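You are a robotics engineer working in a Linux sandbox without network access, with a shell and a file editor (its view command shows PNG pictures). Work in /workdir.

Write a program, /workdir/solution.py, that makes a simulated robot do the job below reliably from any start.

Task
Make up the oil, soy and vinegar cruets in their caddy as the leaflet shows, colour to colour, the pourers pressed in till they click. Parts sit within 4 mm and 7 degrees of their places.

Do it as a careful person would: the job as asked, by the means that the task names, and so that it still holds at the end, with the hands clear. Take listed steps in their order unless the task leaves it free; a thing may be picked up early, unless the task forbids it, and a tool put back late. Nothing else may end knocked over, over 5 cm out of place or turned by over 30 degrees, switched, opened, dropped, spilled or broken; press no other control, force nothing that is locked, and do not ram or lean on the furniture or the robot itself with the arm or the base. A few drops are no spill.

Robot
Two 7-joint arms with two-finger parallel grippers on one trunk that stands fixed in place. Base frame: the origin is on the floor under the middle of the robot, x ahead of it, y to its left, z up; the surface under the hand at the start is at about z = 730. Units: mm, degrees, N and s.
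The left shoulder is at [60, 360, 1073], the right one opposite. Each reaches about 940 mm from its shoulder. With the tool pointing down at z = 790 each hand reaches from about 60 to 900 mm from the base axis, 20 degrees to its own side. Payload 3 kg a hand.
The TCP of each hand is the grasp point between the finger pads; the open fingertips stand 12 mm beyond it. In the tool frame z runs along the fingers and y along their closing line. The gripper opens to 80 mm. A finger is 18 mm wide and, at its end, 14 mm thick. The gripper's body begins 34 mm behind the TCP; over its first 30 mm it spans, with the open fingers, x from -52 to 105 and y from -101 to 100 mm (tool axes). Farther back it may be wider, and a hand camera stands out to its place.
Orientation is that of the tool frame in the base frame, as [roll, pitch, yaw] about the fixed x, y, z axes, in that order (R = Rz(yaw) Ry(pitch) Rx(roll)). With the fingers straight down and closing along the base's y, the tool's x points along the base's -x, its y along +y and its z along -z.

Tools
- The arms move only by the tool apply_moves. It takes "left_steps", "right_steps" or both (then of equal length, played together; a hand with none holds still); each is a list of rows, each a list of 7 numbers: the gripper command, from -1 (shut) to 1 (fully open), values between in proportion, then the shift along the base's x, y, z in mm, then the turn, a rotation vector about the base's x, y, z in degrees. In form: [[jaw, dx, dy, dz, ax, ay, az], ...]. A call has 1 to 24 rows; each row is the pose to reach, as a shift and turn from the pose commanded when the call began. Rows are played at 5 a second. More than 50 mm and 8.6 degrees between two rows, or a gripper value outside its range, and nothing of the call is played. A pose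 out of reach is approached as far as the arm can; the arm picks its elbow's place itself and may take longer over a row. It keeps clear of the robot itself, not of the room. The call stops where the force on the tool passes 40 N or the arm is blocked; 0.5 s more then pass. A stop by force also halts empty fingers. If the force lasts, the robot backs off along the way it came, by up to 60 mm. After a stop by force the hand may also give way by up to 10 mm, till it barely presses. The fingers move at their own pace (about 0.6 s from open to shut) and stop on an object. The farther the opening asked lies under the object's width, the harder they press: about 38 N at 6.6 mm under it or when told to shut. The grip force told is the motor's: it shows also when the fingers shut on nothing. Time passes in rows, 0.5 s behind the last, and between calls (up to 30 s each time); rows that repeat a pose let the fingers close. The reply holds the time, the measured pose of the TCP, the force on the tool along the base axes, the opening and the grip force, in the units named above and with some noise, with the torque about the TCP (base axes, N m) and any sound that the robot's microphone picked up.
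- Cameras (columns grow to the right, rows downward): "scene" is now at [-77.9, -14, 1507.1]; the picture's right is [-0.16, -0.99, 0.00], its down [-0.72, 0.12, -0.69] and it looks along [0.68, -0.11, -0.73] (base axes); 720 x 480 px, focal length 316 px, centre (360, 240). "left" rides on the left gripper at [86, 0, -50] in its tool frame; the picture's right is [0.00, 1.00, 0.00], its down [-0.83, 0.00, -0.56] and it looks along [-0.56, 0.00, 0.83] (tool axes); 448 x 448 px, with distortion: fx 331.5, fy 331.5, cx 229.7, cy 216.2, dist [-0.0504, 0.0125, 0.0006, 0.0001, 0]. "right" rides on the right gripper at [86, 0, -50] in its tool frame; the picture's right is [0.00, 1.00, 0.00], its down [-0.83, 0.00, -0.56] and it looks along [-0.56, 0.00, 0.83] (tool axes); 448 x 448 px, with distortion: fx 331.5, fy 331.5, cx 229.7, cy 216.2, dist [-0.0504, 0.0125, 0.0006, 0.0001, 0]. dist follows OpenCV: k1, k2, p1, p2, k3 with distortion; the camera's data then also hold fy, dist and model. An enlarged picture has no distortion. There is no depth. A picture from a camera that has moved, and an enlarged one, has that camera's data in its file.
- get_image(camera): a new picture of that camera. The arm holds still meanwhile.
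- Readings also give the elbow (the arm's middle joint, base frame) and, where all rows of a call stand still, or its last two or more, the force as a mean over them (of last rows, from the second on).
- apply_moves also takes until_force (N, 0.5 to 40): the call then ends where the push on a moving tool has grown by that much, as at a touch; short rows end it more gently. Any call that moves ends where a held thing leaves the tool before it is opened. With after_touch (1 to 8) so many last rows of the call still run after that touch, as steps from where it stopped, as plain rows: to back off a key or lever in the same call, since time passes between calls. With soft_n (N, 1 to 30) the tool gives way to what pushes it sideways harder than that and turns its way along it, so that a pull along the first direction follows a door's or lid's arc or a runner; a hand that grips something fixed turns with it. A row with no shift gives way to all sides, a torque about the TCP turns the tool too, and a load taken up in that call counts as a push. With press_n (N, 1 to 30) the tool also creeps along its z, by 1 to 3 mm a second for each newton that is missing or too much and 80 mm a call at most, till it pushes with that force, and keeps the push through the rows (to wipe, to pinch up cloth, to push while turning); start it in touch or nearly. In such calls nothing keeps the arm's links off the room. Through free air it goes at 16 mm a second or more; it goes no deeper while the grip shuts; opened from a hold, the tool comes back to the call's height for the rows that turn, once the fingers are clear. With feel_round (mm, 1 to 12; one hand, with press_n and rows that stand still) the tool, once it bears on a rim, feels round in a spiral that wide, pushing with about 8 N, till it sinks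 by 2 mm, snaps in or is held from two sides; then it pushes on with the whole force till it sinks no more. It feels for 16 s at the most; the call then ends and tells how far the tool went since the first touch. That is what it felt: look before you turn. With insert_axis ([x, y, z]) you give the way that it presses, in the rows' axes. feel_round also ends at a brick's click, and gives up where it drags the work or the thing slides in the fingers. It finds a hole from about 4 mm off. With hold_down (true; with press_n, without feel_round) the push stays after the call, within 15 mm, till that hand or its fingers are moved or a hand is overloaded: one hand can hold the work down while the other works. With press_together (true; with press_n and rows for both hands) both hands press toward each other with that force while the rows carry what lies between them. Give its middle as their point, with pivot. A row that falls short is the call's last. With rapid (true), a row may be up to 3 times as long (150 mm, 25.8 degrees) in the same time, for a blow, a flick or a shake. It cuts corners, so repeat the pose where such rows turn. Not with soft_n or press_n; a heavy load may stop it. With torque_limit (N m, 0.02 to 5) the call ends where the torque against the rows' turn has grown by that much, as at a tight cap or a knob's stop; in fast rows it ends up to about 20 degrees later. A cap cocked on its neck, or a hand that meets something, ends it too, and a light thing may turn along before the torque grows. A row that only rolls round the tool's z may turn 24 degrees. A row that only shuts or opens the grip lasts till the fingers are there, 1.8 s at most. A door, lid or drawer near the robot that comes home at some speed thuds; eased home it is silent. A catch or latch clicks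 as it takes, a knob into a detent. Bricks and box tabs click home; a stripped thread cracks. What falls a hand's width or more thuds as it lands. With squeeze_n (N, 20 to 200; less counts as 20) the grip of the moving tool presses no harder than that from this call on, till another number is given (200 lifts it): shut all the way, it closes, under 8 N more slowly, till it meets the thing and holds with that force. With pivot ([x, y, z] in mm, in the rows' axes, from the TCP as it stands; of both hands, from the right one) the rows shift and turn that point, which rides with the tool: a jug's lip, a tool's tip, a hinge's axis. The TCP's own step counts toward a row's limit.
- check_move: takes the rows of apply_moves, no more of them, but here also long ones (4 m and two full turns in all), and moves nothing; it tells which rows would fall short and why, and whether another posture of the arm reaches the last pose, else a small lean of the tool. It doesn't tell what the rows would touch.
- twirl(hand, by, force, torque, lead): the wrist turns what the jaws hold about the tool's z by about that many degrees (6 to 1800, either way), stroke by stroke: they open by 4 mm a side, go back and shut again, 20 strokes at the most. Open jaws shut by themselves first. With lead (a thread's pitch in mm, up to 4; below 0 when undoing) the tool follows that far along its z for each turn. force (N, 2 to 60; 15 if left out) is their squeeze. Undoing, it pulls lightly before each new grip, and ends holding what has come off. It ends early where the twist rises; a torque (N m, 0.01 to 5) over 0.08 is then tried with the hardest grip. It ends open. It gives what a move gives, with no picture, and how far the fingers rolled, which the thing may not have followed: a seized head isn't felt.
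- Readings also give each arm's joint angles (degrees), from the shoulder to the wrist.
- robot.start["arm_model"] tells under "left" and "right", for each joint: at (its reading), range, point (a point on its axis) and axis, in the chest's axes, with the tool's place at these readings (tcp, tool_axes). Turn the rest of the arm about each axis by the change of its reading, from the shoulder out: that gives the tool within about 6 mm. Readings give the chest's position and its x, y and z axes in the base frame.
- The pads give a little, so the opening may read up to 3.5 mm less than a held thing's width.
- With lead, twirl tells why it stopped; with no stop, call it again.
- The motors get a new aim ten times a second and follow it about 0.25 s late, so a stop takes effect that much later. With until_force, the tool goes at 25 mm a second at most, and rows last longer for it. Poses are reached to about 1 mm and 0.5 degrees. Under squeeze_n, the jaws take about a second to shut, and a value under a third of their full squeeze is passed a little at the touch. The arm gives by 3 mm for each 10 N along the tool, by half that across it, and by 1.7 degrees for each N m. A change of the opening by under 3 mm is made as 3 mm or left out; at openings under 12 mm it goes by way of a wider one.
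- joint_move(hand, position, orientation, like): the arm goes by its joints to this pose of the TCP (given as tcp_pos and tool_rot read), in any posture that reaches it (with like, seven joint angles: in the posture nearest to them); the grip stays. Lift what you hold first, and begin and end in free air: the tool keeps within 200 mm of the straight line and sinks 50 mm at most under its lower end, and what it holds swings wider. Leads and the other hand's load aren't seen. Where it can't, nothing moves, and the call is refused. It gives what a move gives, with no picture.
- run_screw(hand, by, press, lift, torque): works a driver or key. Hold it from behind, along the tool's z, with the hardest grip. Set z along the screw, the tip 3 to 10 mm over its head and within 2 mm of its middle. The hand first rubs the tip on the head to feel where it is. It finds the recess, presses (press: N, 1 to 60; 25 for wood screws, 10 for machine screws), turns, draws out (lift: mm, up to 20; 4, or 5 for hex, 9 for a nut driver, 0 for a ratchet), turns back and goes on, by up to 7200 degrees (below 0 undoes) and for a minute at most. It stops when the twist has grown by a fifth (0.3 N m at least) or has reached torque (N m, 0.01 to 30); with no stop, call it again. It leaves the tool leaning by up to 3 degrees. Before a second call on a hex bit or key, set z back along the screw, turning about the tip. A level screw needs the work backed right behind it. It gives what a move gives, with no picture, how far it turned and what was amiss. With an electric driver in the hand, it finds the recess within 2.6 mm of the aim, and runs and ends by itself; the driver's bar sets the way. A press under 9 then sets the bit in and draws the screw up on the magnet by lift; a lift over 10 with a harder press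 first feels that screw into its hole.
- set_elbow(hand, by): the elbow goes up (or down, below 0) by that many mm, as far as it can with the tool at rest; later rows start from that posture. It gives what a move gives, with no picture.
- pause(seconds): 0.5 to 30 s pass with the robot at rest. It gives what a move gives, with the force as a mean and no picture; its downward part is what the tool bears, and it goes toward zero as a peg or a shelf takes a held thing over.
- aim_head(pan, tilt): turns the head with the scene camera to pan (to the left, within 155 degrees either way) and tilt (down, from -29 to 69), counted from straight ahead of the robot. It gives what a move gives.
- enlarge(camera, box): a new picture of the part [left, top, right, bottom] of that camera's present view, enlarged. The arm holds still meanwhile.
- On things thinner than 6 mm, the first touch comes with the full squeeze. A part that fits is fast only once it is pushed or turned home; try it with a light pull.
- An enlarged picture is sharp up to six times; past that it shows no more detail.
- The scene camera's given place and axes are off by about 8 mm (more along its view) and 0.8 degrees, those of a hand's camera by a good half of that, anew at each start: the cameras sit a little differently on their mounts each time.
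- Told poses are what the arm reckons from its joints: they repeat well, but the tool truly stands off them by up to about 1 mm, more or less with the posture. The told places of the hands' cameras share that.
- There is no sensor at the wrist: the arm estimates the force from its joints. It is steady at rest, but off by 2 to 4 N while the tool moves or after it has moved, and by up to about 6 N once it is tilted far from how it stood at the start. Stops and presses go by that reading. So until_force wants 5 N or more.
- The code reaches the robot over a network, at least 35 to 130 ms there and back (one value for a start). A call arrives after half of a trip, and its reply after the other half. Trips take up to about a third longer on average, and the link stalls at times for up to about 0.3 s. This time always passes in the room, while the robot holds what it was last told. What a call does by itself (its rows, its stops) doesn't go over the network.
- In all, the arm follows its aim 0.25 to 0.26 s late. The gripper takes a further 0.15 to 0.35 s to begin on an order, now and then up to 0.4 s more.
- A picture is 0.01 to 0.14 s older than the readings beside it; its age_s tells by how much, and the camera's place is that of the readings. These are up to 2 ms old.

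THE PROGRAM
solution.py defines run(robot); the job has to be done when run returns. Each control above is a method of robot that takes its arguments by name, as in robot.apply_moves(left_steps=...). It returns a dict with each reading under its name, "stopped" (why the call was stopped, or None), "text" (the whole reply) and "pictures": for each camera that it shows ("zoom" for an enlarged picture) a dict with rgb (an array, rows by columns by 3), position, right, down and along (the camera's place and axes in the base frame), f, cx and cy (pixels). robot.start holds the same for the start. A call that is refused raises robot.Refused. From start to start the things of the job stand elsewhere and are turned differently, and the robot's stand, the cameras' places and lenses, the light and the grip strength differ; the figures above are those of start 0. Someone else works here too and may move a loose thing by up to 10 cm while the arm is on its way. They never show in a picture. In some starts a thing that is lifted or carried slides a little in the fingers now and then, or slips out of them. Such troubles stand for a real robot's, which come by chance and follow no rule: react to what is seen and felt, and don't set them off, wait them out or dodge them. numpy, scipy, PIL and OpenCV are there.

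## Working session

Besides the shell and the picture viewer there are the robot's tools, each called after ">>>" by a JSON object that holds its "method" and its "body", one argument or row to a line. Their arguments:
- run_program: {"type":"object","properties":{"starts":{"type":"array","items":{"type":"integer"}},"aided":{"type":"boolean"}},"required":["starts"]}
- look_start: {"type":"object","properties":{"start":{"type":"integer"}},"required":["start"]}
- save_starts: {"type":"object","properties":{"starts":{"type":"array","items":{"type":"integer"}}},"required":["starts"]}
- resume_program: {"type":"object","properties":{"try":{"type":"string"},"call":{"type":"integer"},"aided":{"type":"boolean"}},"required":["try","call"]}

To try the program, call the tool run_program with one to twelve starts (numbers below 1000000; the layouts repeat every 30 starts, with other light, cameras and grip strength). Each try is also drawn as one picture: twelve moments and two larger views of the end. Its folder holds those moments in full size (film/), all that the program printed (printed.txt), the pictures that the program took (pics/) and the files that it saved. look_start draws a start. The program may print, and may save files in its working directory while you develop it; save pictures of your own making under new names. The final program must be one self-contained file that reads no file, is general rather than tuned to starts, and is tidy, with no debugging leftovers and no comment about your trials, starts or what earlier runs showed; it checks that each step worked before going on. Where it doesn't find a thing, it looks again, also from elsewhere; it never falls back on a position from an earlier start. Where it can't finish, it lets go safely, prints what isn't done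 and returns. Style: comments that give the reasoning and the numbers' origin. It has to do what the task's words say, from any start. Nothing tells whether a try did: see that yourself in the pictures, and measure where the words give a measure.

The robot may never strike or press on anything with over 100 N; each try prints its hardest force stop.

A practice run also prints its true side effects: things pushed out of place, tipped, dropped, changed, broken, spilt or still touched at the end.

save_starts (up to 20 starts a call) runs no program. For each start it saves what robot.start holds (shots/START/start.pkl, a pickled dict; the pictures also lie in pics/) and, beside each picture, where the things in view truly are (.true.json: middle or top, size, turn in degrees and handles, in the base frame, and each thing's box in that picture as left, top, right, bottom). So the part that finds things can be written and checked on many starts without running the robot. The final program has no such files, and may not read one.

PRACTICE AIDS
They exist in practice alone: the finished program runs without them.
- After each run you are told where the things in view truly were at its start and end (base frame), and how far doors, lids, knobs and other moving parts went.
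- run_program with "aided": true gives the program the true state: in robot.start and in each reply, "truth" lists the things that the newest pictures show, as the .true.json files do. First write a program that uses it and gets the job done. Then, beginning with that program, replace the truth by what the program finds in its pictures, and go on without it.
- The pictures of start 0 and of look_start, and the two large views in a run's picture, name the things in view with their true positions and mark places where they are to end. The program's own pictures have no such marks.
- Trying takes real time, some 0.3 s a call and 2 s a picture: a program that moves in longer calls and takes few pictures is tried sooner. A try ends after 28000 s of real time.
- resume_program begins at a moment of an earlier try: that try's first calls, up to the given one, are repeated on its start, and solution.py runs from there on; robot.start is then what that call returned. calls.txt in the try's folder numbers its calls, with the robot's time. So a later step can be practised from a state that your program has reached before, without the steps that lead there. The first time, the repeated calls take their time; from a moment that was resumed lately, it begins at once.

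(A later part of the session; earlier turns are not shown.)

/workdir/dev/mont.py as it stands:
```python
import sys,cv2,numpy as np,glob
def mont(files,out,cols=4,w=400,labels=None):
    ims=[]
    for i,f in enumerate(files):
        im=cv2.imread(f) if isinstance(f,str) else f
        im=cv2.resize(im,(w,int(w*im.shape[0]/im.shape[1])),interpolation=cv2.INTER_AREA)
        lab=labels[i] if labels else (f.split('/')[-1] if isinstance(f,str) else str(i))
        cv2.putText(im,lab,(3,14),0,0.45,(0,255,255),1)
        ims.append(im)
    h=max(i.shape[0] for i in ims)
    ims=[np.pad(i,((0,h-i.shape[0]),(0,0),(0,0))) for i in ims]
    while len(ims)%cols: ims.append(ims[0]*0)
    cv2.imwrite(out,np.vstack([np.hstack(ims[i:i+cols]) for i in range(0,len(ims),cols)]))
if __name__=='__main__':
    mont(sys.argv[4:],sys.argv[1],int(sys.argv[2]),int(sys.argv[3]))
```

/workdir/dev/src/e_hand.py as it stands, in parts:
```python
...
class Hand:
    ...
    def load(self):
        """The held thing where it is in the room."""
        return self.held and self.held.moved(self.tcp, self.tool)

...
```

```bash
cd /workdir && cat dev/src/h_job.py
```

```text
# ---------------------------------------------------------------- knowing where things are

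STEPS = list(product((CRUET, RING, POURER, CAP), COLOURS))    # the leaflet's steps 2 to 5, in their order
# What a shape goes onto, and heights of its foot on that: where it first meets it, below which it
# has surely gone in, where the fingers let it go, and where it ends.
Seat = namedtuple('Seat', 'host rim inside release home')
SEATS = {CRUET: Seat(WELL, 40, 17, 14, 14), RING: Seat(CRUET, 140, 137.5, 135.5, 120),
         POURER: Seat(CRUET, 140, 129, 123, 123), CAP: Seat(POURER, 64, 60.5, 57.5, 38)}
# The score from which a find is believed; look-alikes reach about 0.1 less. A label's edges are soft.
BELIEVED = {CRUET: 0.40, RING: 0.55, POURER: 0.52, CAP: 0.55}


def paint_of(shape, colour):
    return 'black' if shape is CAP else colour


def level_wells(wells):
    return [staying(Thing(WELL, None, [*well.foot[:2], BOARD_TOP]), 0.1, lean=0.1) for well in wells]


class Survey(Bench):

    def allowed(self, point):
        x, y, _ = self.axes @ (point - self.origin)
        return -480 < x < 350 and abs(y) < 640 and self.leaflet.distance(point) > 3

    def missing(self):
        held = [hand.held for hand in self.hands if hand.held]
        return (Counter((shape, paint_of(shape, colour)) for shape, colour in STEPS) -
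                Counter((part.shape, part.colour) for part in (*self.parts, *self.placed.values(), *held)))

    def gone(self, part, views):
        """Whether the views show the part's place well, and not the part."""
        scores, exposure = match(part, views, grid(span(3, 1.5), span(3, 1.5), [0]), self.things(part))
        return exposure > 0.7 and scores.max() * (exposure + 0.5) / exposure < 0.7 * BELIEVED[part.shape]

    def update(self, views):
        """Strikes out the loose parts that are gone from their places, and looks for all that are missing."""
        for part in [part for part in self.parts if self.gone(part, views)]:
            print(f'  DBG gone {part} {part.middle}')
            self.parts.remove(part)
        for shape in (RING, POURER, CRUET, CAP):    # the surest first: what is found explains its patches
            for (wanted, colour), count in self.missing().items():
                if wanted is shape:
                    for score, part in search(shape, colour, views, self.things(), self.allowed)[:count]:
                        print(f'  DBG found {part} {score:.2f} {part.middle.round()} tilt {part.tilt:.0f}')
                        if score > BELIEVED[shape]:
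                            self.parts.append(self.refined(part, views, (4, 2))[1])

    def refined(self, part, views, reaches):
        """The share of the part's outline that the views bear out, and the part as they show it."""
        options, others = [], self.things(part)
        # Which end is which is not told by the painted band of a lying cruet or cap.
        for option in [part.moved()] + [flipped(part)] * bool(part.shape in (CAP, CRUET) and part.tilt > 45):
            share = fit([option], views, reaches, others)[0]
            if option.shape is RING and option.tilt > 90:
                option = flipped(option)
            for level in (TABLE, BOARD_TOP):    # what stands, stands square
                if option.tilt < 9 and abs(option.foot[2] - level) < 2.5:
                    option.foot, option.axis = np.r_[option.middle[:2], level], UP
                    share = fit([option], views, reaches[-1:], others, [staying(option, 0.05, lean=0.03)])[0]
            options.append((share, option))
        if len(options) > 1: print('  DBG flip', [(round(float(s), 2), round(closeness(o, views, others), 3), o.axis.round(2)) for s, o in options])
        if len(options) > 1 and part.shape is CAP:
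            return max(options, key=lambda option: closeness(option[1], views, others))
        return max(options, key=lambda option: option[0])

    def find_wells(self, views):
        wells = []
        for colour in COLOURS:
            found = search(WELL, colour, views, [], lambda p: 400 < p[0] < 1000 and abs(p[1]) < 600, (BOARD_TOP,))
            if not found or found[0][0] < 0.3:
                raise Setback(f'the {colour} well is not to be seen')
            wells.append(found[0][1])
        if any(abs(np.linalg.norm(a.foot - b.foot) - 88) > 15 for a, b in zip(wells, wells[1:])):
            raise Setback('the wells do not stand in a row')
        return wells

    def set_out(self, shift):
        """Finds the caddy, the board, the leaflet and the parts, and calibrates the cameras on the way."""
        views = self.sweep(shift)
        for hand in self.hands:
            balance(hand.mount, views)
        self.wells = self.find_wells(views)
        for hand in self.hands:
            own = [view for view in views if view.mount is hand.mount]
            fit(self.wells, own, (8, 4, 2), (), level_wells(self.wells), hand.mount)
        row = self.wells[0].foot - self.wells[2].foot
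        board = find_board(views, np.r_[self.wells[1].foot[:2], np.degrees(np.arctan2(-row[0], row[1]))])
        self.lay_out(board, find_leaflet(views, board))
        self.blocks.append(Block(self.origin, self.axes, (-400, -640, 0), (360, 640, 885)))    # cruets may be anywhere
        for hand in self.hands:
            fit(self.wells, self.tour(hand), (8, 4, 2, 1), (), level_wells(self.wells), hand.mount, 0.5)
        board = find_board(views, board)
        leaflet = find_leaflet(views, board)
        print('DBG board', board, 'leaflet', leaflet - board, 'wells', *[w.foot for w in self.wells])
        self.lay_out(board, leaflet)
        self.update(views)

    def look_at(self, part):
        """Goes to two lookouts with a free sight of the part. Gives the whole pictures and enlarged ones."""
        hand = min(self.hands, key=lambda hand: np.linalg.norm(hand.arm.shoulder - part.middle))
        options = grid(span(150, 15) - 30 * hand.arm.side, (-20, 0, 20), (210, 270, 340))
        poses, fine = self.lookouts(hand, part.middle, options)
        eyes = poses[:, :3] + tool_of(poses) @ hand.mount.eye
        sights = unit(part.middle - eyes)
        hidden = gaps(np.linspace(eyes, part.middle, 30, axis=1), 0.0, self.things(part) + [self.leaflet]).min(1)
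        costs = (np.where(fine, 0, np.inf) + abs(options[:, 0]) / 60 + abs(options[:, 1]) / 30 + options[:, 2] / 100 +
                 np.maximum(min(part.size, FAR) - hidden, 0) / 5)
        if part.shape is CRUET or part.tilt > 45:    # ends and labels are best seen from the side
            costs += 12 * np.maximum(abs(sights @ part.axis) - (0.75 if part.shape is CRUET else 0.4), 0)
        wide, close = [], []
        for _ in range(2):
            if not np.isfinite(costs.min()):
                raise Setback(f'no camera gets a view of the {part}')
            self.travel(hand, poses[costs.argmin()])
            wide.append(hand.look())
            close.append(hand.zoom(part.middle, part.size + 15))
            costs += np.maximum(35 - angle(sights, sights[costs.argmin()]), 0) / 5
        return wide, close

    def inspect(self, part):
        """Looks at a loose part closely. Gives it as it lies now, which may be elsewhere."""
        for _ in range(3):
            wide, close = self.look_at(part)
            self.parts.remove(part)
            share, seen = self.refined(part, close, (4, 2, 0.8))
            print(f'  DBG inspect {part} {share:.2f} {seen.middle} {seen.axis} moved {seen.middle - part.middle}')
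            there = share > BELIEVED[part.shape] and np.linalg.norm(seen.middle - part.middle) < 15
            self.parts += [seen] * bool(there)
            self.update(wide)
            if there and seen in self.parts:
                return seen
            alike = [other for other in self.parts if (other.shape, other.colour) == (part.shape, part.colour)]
            if not alike:
                break
            part = min(alike, key=lambda other: np.linalg.norm(other.middle - part.middle))
        raise Setback(f'the {part} is not where it was seen')

    def hunt(self, part, attempt):
        """Looks for a missing part round the place where it was last, and then all over the table."""
        point = np.r_[part.middle[:2], BOARD_TOP]
        hand = min(self.hands, key=lambda hand: np.linalg.norm(hand.arm.shoulder - point))
        yaws = np.array([-60, 0, 60, 130]) * -hand.arm.side + 20 * (attempt % 3)
        poses, fine = self.lookouts(hand, point, grid(yaws, [15], [380]))
        views = []
        for pose in poses[fine]:
            self.travel(hand, pose)
            views.append(hand.look())
        self.update(views)
        if self.missing()[part.shape, part.colour]:
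            self.update(views + self.sweep(40 * (attempt % 3 - 1)))


# ---------------------------------------------------------------- the job

class Job(Survey):

    def __init__(self, robot):
        super().__init__(robot)
        self.last_seen = {}    # by shape and colour

    def host(self, step):
        shape, colour = step
        return self.wells[COLOURS.index(colour)] if shape is CRUET else self.placed[SEATS[shape].host, colour]

    def on_host(self, step, host, height):
        return Thing(step[0], paint_of(*step), host.at(height), host.axis)

    def spots(self, part, upright):
        """Goals on the free table before the board, in reach of both hands, at which to stand or lay the part."""
        goals = []
        for x, y in grid((-235, -285), span(320, 80)):
            foot = np.array([self.origin[0] + x, y, TABLE])
            if min(thing.distance(foot + 15 * UP) for thing in self.things(part)) < (60 if upright else 90):
                continue
            way = (np.linalg.norm(foot - part.middle) + np.linalg.norm(foot - self.wells[1].foot)) / 500
            if upright:
                goals.append(Goal(Thing(part.shape, part.colour, foot), way, 60, 82))
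                continue
            # With its upper end toward the robot, it is then taken with the wrist at ease.
            for yaw in (180, 135, 225, 90, 270):
                axis, shape = heading(yaw), part.shape
                lying = Thing(shape, part.colour, foot + shape.radius * UP - axis * shape.length / 2, axis)
                goals.append(Goal(lying, way + abs(yaw - 180) / 45, 45, 82))
        return sorted(goals, key=lambda goal: goal.cost)[:24]

    def pick(self, part, plan):
        hand = plan.hand
        hand.opening = plan.opening
        top = max(part.foot[2], part.at(part.shape.length)[2]) + part.shape.radius * np.sin(np.radians(part.tilt))
        rise = max(top + 28 - plan.pose[2], 30)    # the fingertips wait some 15 mm over its top
        self.travel(hand, shifted(plan.pose, rise * UP))
        # This last look tells whether it is still there, and takes out the error of this very posture.
        seen, view = part.moved(), hand.zoom_on(part)
        share = fit([seen], [view], (3, 1.5), self.things(part), [staying(part, 0.1, 1.0, 0.3)], slack=0.02)[0]
        print(f'  DBG hover {share:.2f} {seen.middle - part.middle}')
        if share < BELIEVED[part.shape] - 0.1 or np.linalg.norm(seen.middle - part.middle) > 3.5:
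            raise Setback(f'the {part} is not under the fingers')
        pose = shifted(plan.pose, seen.middle - part.middle)
        hand.move(shifted(pose, (rise - 8) * UP))
        if hand.feel(pose, step=4):
            print('  DBG down stop', hand.tcp - pose[:3])
            if hand.tcp[2] > pose[2] + 2.5:
                raise Setback(f'the fingers met something on their way down to the {part}')
            hand.rise(1)
        hand.grasp = plan
        if plan.grip.shut:
            hand.pinch(plan.grip.shut)
        else:
            hand.grip(0)
        print('  DBG width', hand.width, hand.squeeze, plan.grip.width)
        if not hand.holding() or hand.width > plan.grip.width + 2.5:
            width = hand.width
            hand.grip(plan.opening)
            raise Setback(f'the fingers shut to {width:.0f} mm, which is not the {part}')
        hand.hold(seen)
        hand.held.foot[1], hand.held.axis[1] = plan.grip.side, 0    # the pads have set it straight
        self.parts.remove(part)
        hand.rise(25)

    def gauge(self, hand):
        """Measures how the load sits in the fingers now, since it may have slid."""
        load, view = hand.load, hand.zoom_on(hand.load, 14)
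        view.held = []
        closing, side = hand.tool[:, 1], hand.grasp.grip.side
        between = [(closing, height, hand.tcp @ closing + side, 0.3) for height in (0, load.shape.length)]
        seen = load.moved()
        share = fit([seen], [view], (3, 1.5, 0.7), (), [between + staying(load, 0.5, 0.5, 2)], slack=0.02)[0]
        score, exposure = match(seen, [view], np.zeros((1, 3)))
        print(f'  DBG gauge {share:.2f} score {score[0] * (exposure + .5) / max(exposure, .01):.2f} exp {exposure:.2f} {(seen.middle - load.middle) @ hand.tool} {angle(seen.axis, load.axis):.1f}')
        if exposure > 0.3:
            hand.hold(seen)

    def release(self, hand, part):
        """Opens the fingers and lifts them over the part's top."""
        hand.held = None
        hand.grip(hand.grasp.release)
        hand.rise(max(part.at(part.shape.length)[2] + 35 - hand.tcp[2], 35))

    def carry(self, hand, goals, height):
        """Brings the load to that height over the best of the goals, and gives that goal."""
        cost, goal, pose = best_place(hand.grasp, hand.held, goals, self.blocks + self.things())
        if not np.isfinite(cost):
            raise Setback(f'the {hand.held} cannot be put down as it is held')
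        self.travel(hand, shifted(pose, height * UP))
        self.gauge(hand)
        return goal

    def put(self, hand, goals):
        """Stands or lays the load on the table."""
        goal = self.carry(hand, goals, 20)
        pose = nearest_pose(hand, goal)
        hand.move(shifted(pose, 10 * UP))
        stopped = hand.feel(shifted(pose, -1.2 * UP))
        print('  DBG put', goal.foot, pose, bool(stopped), hand.tcp - pose[:3])
        self.parts.append(goal)
        self.release(hand, goal)

    def aim(self, hand, step):
        """The step's host as this hand's camera sees it from here: camera and fingers share the posture's error."""
        host = self.host(step)
        mark = Thing(MOUTH, host.colour, host.at(132)) if host.shape is CRUET else host
        seen, view = mark.moved(), hand.zoom(mark.at([mark.shape.length / 3, mark.shape.length]), mark.shape.radius + 10)
        share = fit([seen], [view], (4, 2, 0.8), self.things(host), [staying(mark, 0.1, 2.0, 0.1)], slack=0.02)[0]
        shift = seen.at(mark.shape.length) - mark.at(mark.shape.length)
        print(f'  DBG aim {share:.2f} {shift}')
        if share < 0.3 or np.linalg.norm(shift) > 6:
            raise Setback(f'the {host} is not where it was')
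        return host.moved(shift * [1, 1, 0])

    def insert(self, hand, step):
        """Lowers the load into its seat. Where it meets the rim, it tries again a little to one side."""
        shape, seat = step[0], SEATS[step[0]]
        waiting = self.on_host(step, self.host(step), seat.release)
        self.carry(hand, [Goal(waiting, 0, 10, 21)], seat.rim - seat.release + 28)    # the camera sees under the load
        host = self.aim(hand, step)
        # One camera judges depth less well than breadth, so the tries go along the tool's x first.
        for offset in ((0, 0), (1, 0), (-1, 0), (0, 0.9), (0, -0.9), (2, 0), (-2, 0)):
            goal = self.on_host(step, host, seat.release).moved(hand.tool[:, :2] @ offset * [1, 1, 0])
            pose = nearest_pose(hand, goal)
            if tilt_of(pose) > 24:
                raise Setback(f'the {goal} has turned in the fingers')
            over = shifted(pose, (seat.rim - seat.release + 4) * UP)
            hand.move(over)
            hand.sounds.clear()
            stopped = hand.feel(shifted(pose, -(0 if shape is CAP else 1.5) * UP), step=1.5)
            if shape is CAP:    # the light grip lets it slide before the arm feels anything
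                self.gauge(hand)
            height = hand.load.foot[2] - host.foot[2]
            print(f'  DBG in {offset} {bool(stopped)} height {height:.1f} off {(hand.load.foot - host.foot) @ hand.tool}')
            if height < seat.inside:
                return host
            hand.move(over, step=5)
            if shape is not CAP:
                self.gauge(hand)
        raise Setback(f'the {goal} does not go in')

    def press(self, hand, home, done):
        """Pushes straight down, harder each time, until done(). A push fit takes up to about 25 N."""
        for force in (14, 22, 30, 34):
            if done():
                break
            # The aim lies as far past home as the arm gives under 40 N.
            hand.feel(np.r_[hand.tcp[:2], home - 12, hand.pose[3:]], force, 1.0)
            print(f'  DBG press {force} {hand.tcp[2] - home:.1f} {hand.sounds[-1]}')
        return done()

    def fit_in(self, hand, step):
        """Seats the load, lets go and checks the result."""
        shape, seat = step[0], SEATS[step[0]]
        host = self.insert(hand, step)
        part, there = self.on_host(step, host, seat.home), hand.load
        if shape is POURER:
            home = hand.tcp[2] + part.foot[2] - there.foot[2]
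            if not self.press(hand, home, lambda: any('snap' in sound or 'click' in sound for sound in hand.sounds)):
                if hand.tcp[2] > home + 1:
                    raise Setback(f'the {part} does not click home')
        self.placed[step] = part
        self.release(hand, there)
        if shape is CAP:    # the shut fingertips, 12 mm beyond the TCP, push on its top
            hand.grip(0)
            hand.move(np.r_[there.at(shape.length)[:2], there.at(shape.length)[2] + 17, 0, 0, hand.pose[5]])
            home = part.at(shape.length)[2] + 12
            self.press(hand, home, lambda: hand.tcp[2] < home + 1.2)
            hand.rise(30)
        seen, view = part.moved(), hand.zoom_on(part, 14)
        share = fit([seen], [view], (4, 2, 1), self.things(part), [staying(part, 3, 0.3, 2)], slack=0.02)[0]
        print(f'  DBG after {share:.2f} {seen.middle - part.middle} tilt {seen.tilt:.1f}')
        if share < BELIEVED[shape] - 0.1 or seen.middle[2] > part.middle[2] + 3 or seen.tilt > 7:
            self.last_seen[shape, part.colour] = self.placed.pop(step)
            raise Setback(f'the {part} does not sit in its place')

    def shift(self, part, step=None):
        """One move of a part: to the step's seat if it can go there, or else to where it then can."""
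        for hand in self.hands:
            if abs(hand.joints[2]) > 50:
                self.park(hand)
        self.last_seen[part.shape, part.colour] = part
        part = self.inspect(part)
        solids = self.blocks + self.things(part)
        grasps = picks(self.hands, part, solids)
        if step:
            waiting = self.on_host(step, self.host(step), SEATS[part.shape].release)
            round_ = [plan for plan in grasps if part.shape is not RING or plan.grip.side]
            plan = best_plan(round_, [Goal(waiting, 0, 10, 21 if part.shape is CRUET else 5)], solids)
            if plan:
                print(f'DBG {part}: seat {plan.hand.side} cost {plan.cost:.1f} {tuple(plan.grip)} {plan.opening} {plan.pose}')
                self.pick(part, plan)
                self.fit_in(plan.hand, step)
                return
        for upright in (True, False):
            goals = self.spots(part, upright)
            plan = best_plan(grasps, goals, solids)
            if plan:
                print(f'DBG {part}: {"stand" if upright else "lay"} {plan.hand.side} cost {plan.cost:.1f} {tuple(plan.grip)} {plan.opening} held {plan.held.foot} {plan.held.axis} {plan.pose}')
                self.pick(part, plan)
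                self.put(plan.hand, goals)
                return
        raise Setback(f'there is no way to take the {part}')

    def advance(self, step, attempt):
        shape, colour = step[0], paint_of(*step)
        parts = [part for part in self.parts if (part.shape, part.colour) == (shape, colour)]
        if parts:
            parts.sort(key=lambda part: part.tilt + np.linalg.norm(part.middle - self.host(step).middle) / 20)
            self.shift(parts[0], step)
        else:
            self.hunt(self.last_seen.get((shape, colour), Thing(shape, colour, self.wells[1].foot)), attempt)

    def recover(self):
        """After a setback: the hands come up, and what they hold is put down on the table."""
        for hand in self.hands:
            if hand.lost:
                self.last_seen[hand.lost.shape, hand.lost.colour], hand.lost = hand.lost, None
            if hand.tcp[2] < 1000:
                hand.rise(45)
            if hand.held:
                self.put(hand, self.spots(hand.load, True))

    def attempt(self, action, *arguments):
        try:
            action(*arguments)
            return True
        except Setback as setback:
            print('Setback:', setback)
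        for _ in range(3):
            try:
                self.recover()
                break
            except Setback as setback:
                print('Setback:', setback)
        return False

    def fetch_early(self):
        """Parts that the finished cruets would put out of reach are first brought to the front."""
        stack = [Thing(shape, None, well.at(height)) for well in self.wells
                 for shape, height in ((CRUET, 14), (POURER, 137), (CAP, 175))]
        for part in [part for part in self.parts if part.middle[0] > self.wells[1].foot[0]]:
            grasps = picks(self.hands, part, self.blocks + self.pins + stack)
            print('DBG early', part, part.middle, grasps and grasps[0].cost)
            if part in self.parts and (not grasps or grasps[0].cost > 9):
                self.attempt(self.shift, part)

    def work(self):
        if not any(self.attempt(self.set_out, shift) for shift in (0, 50, -50)):
            return
        self.fetch_early()
        tries = Counter()
        while True:
            todo = [(shape, colour) for shape, colour in STEPS if (shape, colour) not in self.placed]
            # A cruet's parts go on in their order: a ring would not pass over the pourer.
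            todo = [step for step in todo if step == next(s for s in todo if s[1] == step[1]) and tries[step] < 9]
            if not todo or any(hand.held for hand in self.hands):
                break
            step = min((step for step in todo if step[0] is todo[0][0]), key=lambda step: tries[step] // 4)
            self.attempt(self.advance, step, tries[step])
            tries[step] += 1


def run(robot):
    np.set_printoptions(precision=2, suppress=True, linewidth=160)
    job = Job(robot)
    job.work()
    for hand in job.hands:
        job.attempt(job.park, hand)
    for shape, colour in STEPS:
        if (shape, colour) not in job.placed:
            print(f'Not done: the {shape.name} of the {colour} set is not in its place.')
```

```bash
cd /workdir && cat dev/sim.py dev/spy.py dev/dv.py dev/show.py build.sh
```

```text
# kinematic dry run of the job on a true layout, with perfect sight:  python3 dev/sim.py 0 1 2 [-v]
exec(open('/workdir/dev/dv.py').read())
import io,contextlib,traceback
class Fake:
    class Refused(Exception): pass
    def __init__(s,n):
        s.start=pickle.load(open(f'/workdir/shots/{n}/start.pkl','rb'))
        s.arm={h:Arm(h,s.start) for h in('left','right')}; s.j={h:np.array(s.start[h+'_joint angles']) for h in s.arm}; s.w={h:80. for h in s.arm}
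        s.calls=Counter(); s.worst=(99,None); s.minspare=99; s.job=None
    def reply(s):
        o={'stopped':None,'heard':'snap'}
        for h,a in s.arm.items():
            _,_,t,R=a.chain(s.j[h][None])
            o.update({h+'_tcp_pos':t[0],h+'_tool_rot':Rotation.from_matrix(R[0]).as_euler('xyz',degrees=True),h+'_joint angles':s.j[h],h+'_width':s.w[h],h+'_grip_force':5})
        return o
    def apply_moves(s,left_steps=None,right_steps=None,**k):
        s.calls['move']+=1
        h='left' if left_steps else 'right'; r=np.array(left_steps or right_steps); a=s.arm[h]
        hand=s.job.hands[h=='right']
        _,_,t,R=a.chain(s.j[h][None])
        P=pose_of(t+r[:,1:4],turn(r[:,4:])@R[0],hand.pose[5])
        post,spare=a.follow(s.j[h],P[:,None]); s.j[h]=post[-1,0]
        if spare[0]<s.minspare: s.minspare=spare[0]
        if spare[0]<0: print('  LIMIT',h,spare,P[-1],s.j[h])
        w=(r[-1,0]+1)*40
        s.w[h]=hand.grasp.grip.width if w==0 and hand.grasp else w
        return s.reply()
    def joint_move(s,hand,position,orientation,like):
        s.calls['unwind']+=1; a=s.arm[hand]; _,_,t,R=a.chain(np.array(like)[None])
        goal=a.pose(np.array(position),Rotation.from_euler('xyz',orientation,degrees=True).as_matrix())
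        s.j[hand]=a.follow(np.array(like),np.linspace(a.pose(t[0],R[0]),goal,12)[:,None])[0][-1,0]
        return s.reply()
def layout(n,sign=1):
    T=truth(n); get=lambda name:[t for t in T if name in t['name']]
    c=get('caddy')[0]['centre']; b=get('board')[0]['centre']; L=get('leaflet')
    wells=[Thing(WELL,k,[c[0],c[1]+d,742]) for k,d in zip(COLOURS,(88,0,-88))]
    leaf=np.array([L[0]['centre'][0]-96.5,L[0]['centre'][1],90+L[0]['yaw']]) if L else np.array([b[0]+174,b[1]-300,0.])
    parts=[]; bc=np.array(b,float)
    for shape,name in((CRUET,'cruet'),(RING,'ring'),(POURER,'pourer'),(CAP,'cap')):
        for i,t in enumerate([t for t in get(name) if 'leaflet' not in t['name']]):
            m=np.array(t['centre'],float); ax=UP
            col='black' if shape is CAP else COLOURS[('oil','soy','vinegar').index(t['name'].split()[0])] if shape is CRUET else COLOURS[i]
            out=(m-bc)[:2]/BOARD_HALF; out=np.eye(3)[abs(out).argmax()]*np.sign(out[abs(out).argmax()])
            if shape is POURER: ax=heading(t['yaw']+180); m[2]+=.35
            elif t['tilt']>80:
                ax=heading(t['yaw']+90); ax=ax*(sign if shape is CAP else np.sign(ax@out)); m[2]=730+shape.radius
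            elif t['tilt']>3: ax=np.cos(np.radians(t['tilt']))*UP+np.sin(np.radians(t['tilt']))*out
            elif shape is CAP: m[2]+=.5
            parts.append(Thing(shape,col,m-ax*shape.length/2,ax))
    return wells,np.array([b[0],b[1],0.]),leaf,parts,bool(L)
def fit(things,*a,**k): return [1.0]*len(things)
def match(*a,**k): return np.ones(1),1.0
Hand.look=lambda s:s.view()
Hand.zoom=lambda s,*a:s.view()
Job.update=lambda s,v:None
Job.refined=lambda s,p,v,r:(1.0,p)
def dry(n,verbose=False,sign=1):
    R=Fake(n); J=R.job=Job(R); wells,board,leaf,parts,hasL=layout(n,sign)
    def set_out(shift):
        J.sweep(0); J.wells=wells; J.lay_out(board,leaf); J.parts=parts
        for h in J.hands: J.tour(h)
    J.set_out=set_out
    buf=io.StringIO(); t=time.process_time()
    with contextlib.redirect_stdout(buf):
        try: J.work()
        except Exception: traceback.print_exc(file=buf)
    L=buf.getvalue().splitlines()
    moves=[l for l in L if ': seat' in l or ': stand' in l or ': lay' in l]
    print(f'start {n}: parts {len(parts)+len(J.placed)} placed {len(J.placed)} moves {len(moves)} {dict(R.calls)} spare {R.minspare:.0f} cpu {time.process_time()-t:.0f} leaflet {hasL}')
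    seen=set()
    for l in L:
        hard=l in moves and float(l.split('cost ')[1].split()[0])>9
        if (verbose and not l.startswith('  DBG')) or hard or ('DBG' not in l and l not in seen): print('   ',l[:200]); seen.add(l)
    return J
if __name__=='__main__':
    for a in sys.argv[1:]:
        if a[0]!='-': dry(int(a),'-v' in sys.argv,-1 if '-s' in sys.argv else 1); sys.stdout.flush()


# ---- dev wrapper: records every reply so that a try can be replayed offline
import pickle as _pickle, time as _time
_inner = run
class _Spy:
    def __init__(s, robot):
        s._r = robot; s.start = robot.start; s.Refused = robot.Refused; s.log = [('start', {}, s._thin(robot.start))]
    def _thin(s, o):
        return {**o, 'pictures': {k: {a: b for a, b in p.items() if a != 'rgb'} for k, p in o.get('pictures', {}).items()}}
    def __getattr__(s, name):
        def call(**kw):
            o = getattr(s._r, name)(**kw); s.log.append((name, kw, s._thin(o))); return o
        return call
def run(robot):
    global SPY
    SPY = _Spy(robot); t0 = _time.process_time()
    try: _inner(SPY)
    finally:
        _pickle.dump(SPY.log, open('spy.pkl', 'wb')); print('cpu %.0f s' % (_time.process_time() - t0))
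# dev helpers: load sources and logged pictures
import glob,pickle,json,sys,os,time
for _f in sorted(glob.glob('/workdir/dev/src/*.py')): exec(compile(open(_f).read(),_f,'exec'))
np.set_printoptions(precision=2,suppress=True,linewidth=160)
def load_log(d,mounts=None):
    log=pickle.load(open(d+'/log.pkl','rb'))
    files=sorted(f for f in glob.glob(d+'/pics/*.png') if not os.path.basename(f).startswith('000'))
    mounts=mounts or {'left':Mount(),'right':Mount()}
    out=[]
    for e,f in zip(log,files):
        h=e['cam']; p=dict(e['pic'],rgb=cv2.imread(f)[:,:,::-1]); o=e['o']
        v=View(p,mounts[h],np.array(o[h+'_tcp_pos']),Rotation.from_euler('xyz',o[h+'_tool_rot'],degrees=True).as_matrix(),o[h+'_width'])
        v.tag=e['tag']; v.hand=h; v.file=f; v.o=o; out.append(v)
    return out,mounts
def draw(view,things,reach=None,others=(),gain=1.0,k=1):
    im=cv2.resize((255*np.clip(view.rgb[:,:,::-1]/255.,0,1)**(1/gain)).astype(np.uint8),None,fx=k,fy=k,interpolation=cv2.INTER_CUBIC)
    for t in things:
        if reach:
            P,N,off,w,paint=find_edges(view,t,max(reach,1.5*view.scale(t.middle)),others)
            for q,ww in zip(view.project(P+off[:,None]*N),w):
                if ww>0.3: cv2.circle(im,tuple(((q+.5)*k*4-2).astype(int)),5,(255,0,255),-1,shift=2)
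        else: P=t.outline(view.eye,max(1,1.5*view.scale(t.middle)))[0]
        for q in view.project(P): cv2.circle(im,tuple(((q+.5)*k*4-2).astype(int)),3,(255,255,0),-1,shift=2)
    return im
sys.path.insert(0,'/workdir/dev')
from mont import mont
def truth(s):
    th={}
    for c in ['scene','left','right']:
        for t in json.load(open(f'/workdir/shots/{s%30}/pics/000_{c}.true.json'))['things']: th[(t['name'],tuple(t['centre']))]=t
    return list(th.values())
class Diverged(BaseException): pass
class Replay:
    """Stands in for the robot, answering from a recorded try."""
    class Refused(Exception): pass
    def __init__(s,d):
        s.d=d; s.log=pickle.load(open(d+'/spy.pkl','rb')); s.i=1
        s.files=sorted((f for f in glob.glob(d+'/pics/*.png') if not os.path.basename(f).startswith('000')),key=lambda f:int(os.path.basename(f).split('_')[0])); s.k=0
        s.start=s.log[0][2]
        for c,p in s.start['pictures'].items(): p['rgb']=cv2.imread(f'{d}/pics/000_{c}.png')[:,:,::-1]
    def __getattr__(s,name):
        def call(**kw):
            if s.i>=len(s.log) or s.log[s.i][0]!=name: raise Diverged(f'call {s.i}: {name}')
            o=s.log[s.i][2]; s.i+=1
            for c,p in o['pictures'].items(): p['rgb']=cv2.imread(s.files[s.k])[:,:,::-1]; s.k+=1
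            return o
        return call
def all_views(d):
    """Every picture of a recorded try as a View (tag = call number), with fresh mounts."""
    r=Replay(d); hands={s:Hand(r,s) for s in ('left','right')}; out=[]
    for i,(name,kw,_) in enumerate(r.log[1:],1):
        o=getattr(r,name)()
        if 'left_tcp_pos' in o:
            for h in hands.values(): h.note(o)
        for c,p in o['pictures'].items():
            v=hands[kw['camera']].view(p); v.tag=i; v.hand=kw['camera']; v.zoom=c=='zoom'; out.append(v)
    return out,{s:h.mount for s,h in hands.items()}
def calibrated(d,s):
    """Sweep views of a recorded try with mounts calibrated; wells."""
    if os.path.exists(d+'/spy.pkl'): V,M=all_views(d); S=V[:12]; C=[v for v in V[12:26] if v.zoom]
    else:
        log=pickle.load(open(d+'/log.pkl','rb')); files=sorted(f for f in glob.glob(d+'/pics/*.png') if not os.path.basename(f).startswith('000')); M={}; S=[]
        for e,f in zip(log,files):
            h=e['cam']; p=dict(e['pic'],rgb=cv2.imread(f)[:,:,::-1]); o=e['o']; tcp=np.array(o[h+'_tcp_pos']); R=Rotation.from_euler('xyz',o[h+'_tool_rot'],degrees=True).as_matrix()
            M.setdefault(h,Mount(p,tcp,R)); S.append(View(M[h],tcp,R,80,None,p)); S[-1].hand=h
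        C=S
    cy={0:-120,1:-70,2:-120,3:-120,4:80,5:30,6:-70,7:-120,8:30,9:-220,10:-70,11:-120,12:30,26:80,28:-220}[s%30]; cx=703 if s%30 in(4,6,8,26) else 653
    W=[Thing(WELL,c,[cx,cy+d_,742]) for c,d_ in zip(COLOURS,(88,0,-88))]
    for h in M:
        balance(M[h],S)
        for r in ((12,8,4),(2,1)):
            fit(W,[v for v in C if v.hand==h],r,priors=[[(e,l,t@e,.2) for e in np.eye(3) for l,t in((0,w0),(100,w0+100*UP))] for w0 in [np.array([cx,cy+d_,742.]) for d_ in(88,0,-88)]],mount=M[h])
    return S,W
import glob,cv2,sys,os
sys.path.insert(0,'/workdir/dev')
from mont import mont
d=sys.argv[1]; cols=int(sys.argv[2]) if len(sys.argv)>2 else 4; w=int(sys.argv[3]) if len(sys.argv)>3 else 300
f=sorted(glob.glob(glob.glob(f'/workdir/runs/{d}*')[0]+'/pics/*.png'),key=lambda f:int(os.path.basename(f).split('_')[0]))
if len(sys.argv)>4: f=eval('f['+sys.argv[4]+']')
mont(f,'/tmp/m.png',cols,w)
#!/bin/sh
cd /workdir && cat dev/src/*.py dev/spy.py > solution.py && python3 -m pyflakes solution.py 2>/dev/null | head; python3 -c "import ast;ast.parse(open('solution.py').read())"
```

```bash
cd /workdir && export OMP_NUM_THREADS=1 OPENBLAS_NUM_THREADS=1 && python3 -c "
import pickle
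s=pickle.load(open('shots/0/start.pkl','rb'))
for k,v in s['arm_model']['right'].items(): print(k,v)
" && timeout 500 python3 dev/sim.py 0 -v
```

```text
at [8.61, 2.51, 4.82, 115.37, -0.21, 62.13, 13.42]
range [[-164.0, 164.0], [-99.0, 99.0], [-164.0, 164.0], [6.0, 174.0], [-164.0, 164.0], [-33.0, 179.0], [-209.0, 119.0]]
point [[60.0, -360.0, 0.0], [60.0, -360.0, 0.0], [73.7, -357.9, 315.7], [153.9, -338.8, 312.1], [521.5, -250.6, 205.5], [521.5, -250.6, 205.5], [607.0, -230.0, 98.5]]
axis [[0.0, 0.0, 1.0], [-0.1497, 0.9887, 0.0], [0.0433, 0.0066, 0.999], [-0.2322, 0.9727, 0.0037], [0.8594, 0.2069, -0.4675], [-0.2338, 0.9723, 0.0005], [-0.0002, 0.0004, -1.0]]
slides [False, False, False, False, False, False, False]
tcp [607.0, -230.0, -1.5]
tool_axes [[-1.0, -0.0018, 0.0002], [-0.0018, 1.0, 0.0004], [-0.0002, 0.0004, -1.0]]
start 0: parts 12 placed 3 moves 31 {'move': 472, 'unwind': 5} spare 8 cpu 66 leaflet False
    DBG early red cruet [680. 246. 812.] 0.07500000000000004
    DBG early green cruet [708. 112. 812.] 0.1344796210404946
    DBG early red pourer [ 770.   -253.    758.35] 0.5207769859125247
    DBG early green pourer [ 759.   -385.    758.35] 1.4075894006210747
    DBG early blue pourer [ 671.   -505.    758.35] 0.46952703821622765
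    DBG early black cap [866.  -41.  745.5] []
    DBG black cap: stand right cost 4.7 (22, 17, 0, 15.5, 0) 33 held [11.    0.   21.05] [-0.5   0.   -0.87] [865.03 -41.26 753.73   7.76 -28.98  15.  ]
    Setback: there is no free way for the right hand
    DBG early black cap [ 800.  -431.   757.5] 0.300049857256473
    DBG early black cap [ 737.  -433.   757.5] 0.0616602312338963
    DBG red cruet: seat left cost 0.3 (132, 26.4, 0, 0, 0) 42.4 [680. 246. 876.   0.  -0. -15.]
    DBG green cruet: seat left cost 0.4 (132, 26.4, 0, 0, 0) 42.4 [708. 112. 876.   0.  -0. -15.]
    DBG blue cruet: seat right cost 0.2 (132, 26.4, 0, 0, 0) 42.4 [ 511. -111.  876.    0.    0.   30.]
    DBG red ring: stand right cost 3.4 (14.5, 9.6, 0, 0, 15.65) 17.0 held [ 0.   15.65 16.5 ] [ 0.  0. -1.] [ 632.   -357.65  758.5     0.      0.      0.  ]
    DBG red ring: stand right cost 3.7 (14.5, 9.6, 0, 0, -15.65) 17.0 held [  0.   -15.65  16.5 ] [ 0.  0. -1.] [ 430.18 -146.45  746.5     0.      0.     30.  ]
    DBG red ring: stand right cost 3.6 (14.5, 9.6, 0, 0, -15.65) 17.0 held [  0.   -15.65  16.5 ] [ 0.  0. -1.] [ 430.18 -146.45  746.5     0.      0.     30.  ]
    DBG red ring: stand right cost 3.3 (14.5, 9.6, 0, 0, 15.65) 17.0 held [ 0.   15.65 16.5 ] [ 0.  0. -1.] [ 445.82 -173.55  746.5     0.      0.     30.  ]
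    DBG green ring: stand right cost 4.3 (14.5, 9.6, 0, 0, 15.65) 17.0 held [ 0.   15.65 16.5 ] [ 0.  0. -1.] [ 566.17 -576.55  746.5     0.     -0.    -30.  ]
    DBG green ring: stand left cost 4.0 (14.5, 9.6, 0, 0, -15.65) 17.0 held [  0.   -15.65  16.5 ] [ 0.  0. -1.] [ 449.07 -308.93  746.5     0.     -0.    -45.  ]
    DBG green ring: stand left cost 4.0 (14.5, 9.6, 0, 0, -15.65) 17.0 held [  0.   -15.65  16.5 ] [ 0.  0. -1.] [ 449.07 -308.93  746.5     0.     -0.    -45.  ]
    DBG green ring: stand left cost 4.0 (14.5, 9.6, 0, 0, -15.65) 17.0 held [  0.   -15.65  16.5 ] [ 0.  0. -1.] [ 449.07 -308.93  746.5     0.     -0.    -45.  ]
    DBG blue ring: stand right cost 3.9 (14.5, 9.6, 0, 0, 15.65) 17.0 held [ 0.   15.65 16.5 ] [ 0.  0. -1.] [ 505.   -388.65  758.5     0.      0.      0.  ]
    DBG blue ring: stand right cost 3.2 (14.5, 9.6, 0, 0, 15.65) 17.0 held [ 0.   15.65 16.5 ] [ 0.  0. -1.] [449.07 -11.07 746.5    0.     0.    45.  ]
    DBG blue ring: stand right cost 3.2 (14.5, 9.6, 0, 0, 15.65) 17.0 held [ 0.   15.65 16.5 ] [ 0.  0. -1.] [449.07 -11.07 746.5    0.     0.    45.  ]
    DBG blue ring: stand right cost 3.2 (14.5, 9.6, 0, 0, 15.65) 17.0 held [ 0.   15.65 16.5 ] [ 0.  0. -1.] [449.07 -11.07 746.5    0.     0.    45.  ]
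    DBG red ring: stand right cost 3.7 (14.5, 9.6, 0, 0, -15.65) 17.0 held [  0.   -15.65  16.5 ] [ 0.  0. -1.] [ 430.18 -146.45  746.5     0.      0.     30.  ]
    DBG red ring: stand left cost 3.7 (14.5, 9.6, 0, 0, -15.65) 17.0 held [  0.   -15.65  16.5 ] [ 0.  0. -1.] [ 451.55 -152.17  746.5     0.     -0.    -60.  ]
    DBG red ring: stand right cost 3.7 (14.5, 9.6, 0, 0, -15.65) 17.0 held [  0.   -15.65  16.5 ] [ 0.  0. -1.] [ 430.18 -146.45  746.5     0.      0.     30.  ]
    DBG red ring: stand right cost 3.7 (14.5, 9.6, 0, 0, -15.65) 17.0 held [  0.   -15.65  16.5 ] [ 0.  0. -1.] [ 430.18 -146.45  746.5     0.      0.     30.  ]
    DBG green ring: stand left cost 4.0 (14.5, 9.6, 0, 0, -15.65) 17.0 held [  0.   -15.65  16.5 ] [ 0.  0. -1.] [ 449.07 -308.93  746.5     0.     -0.    -45.  ]
    DBG green ring: stand left cost 4.1 (14.5, 9.6, 0, 0, -15.65) 17.0 held [  0.   -15.65  16.5 ] [ 0.  0. -1.] [ 449.07 -308.93  746.5     0.     -0.    -45.  ]
    DBG green ring: stand left cost 4.1 (14.5, 9.6, 0, 0, -15.65) 17.0 held [  0.   -15.65  16.5 ] [ 0.  0. -1.] [ 449.07 -308.93  746.5     0.     -0.    -45.  ]
    DBG green ring: stand left cost 4.1 (14.5, 9.6, 0, 0, -15.65) 17.0 held [  0.   -15.65  16.5 ] [ 0.  0. -1.] [ 445.82 -306.45  746.5     0.     -0.    -30.  ]
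    DBG blue ring: stand right cost 3.2 (14.5, 9.6, 0, 0, 15.65) 17.0 held [ 0.   15.65 16.5 ] [ 0.  0. -1.] [449.07 -11.07 746.5    0.     0.    45.  ]
    DBG blue ring: stand right cost 3.2 (14.5, 9.6, 0, 0, 15.65) 17.0 held [ 0.   15.65 16.5 ] [ 0.  0. -1.] [449.07 -11.07 746.5    0.     0.    45.  ]
    DBG blue ring: stand right cost 3.2 (14.5, 9.6, 0, 0, 15.65) 17.0 held [ 0.   15.65 16.5 ] [ 0.  0. -1.] [449.07 -11.07 746.5    0.     0.    45.  ]
    DBG blue ring: stand right cost 3.2 (14.5, 9.6, 0, 0, 15.65) 17.0 held [ 0.   15.65 16.5 ] [ 0.  0. -1.] [449.07 -11.07 746.5    0.     0.    45.  ]
    DBG red ring: stand right cost 3.6 (14.5, 9.6, 0, 0, -15.65) 17.0 held [  0.   -15.65  16.5 ] [ 0.  0. -1.] [ 430.18 -146.45  746.5     0.      0.     30.  ]
    DBG green ring: stand left cost 4.1 (14.5, 9.6, 0, 0, -15.65) 17.0 held [  0.   -15.65  16.5 ] [ 0.  0. -1.] [ 445.82 -306.45  746.5     0.     -0.    -30.  ]
    DBG blue ring: stand right cost 3.2 (14.5, 9.6, 0, 0, 15.65) 17.0 held [ 0.   15.65 16.5 ] [ 0.  0. -1.] [449.07 -11.07 746.5    0.     0.    45.  ]
```

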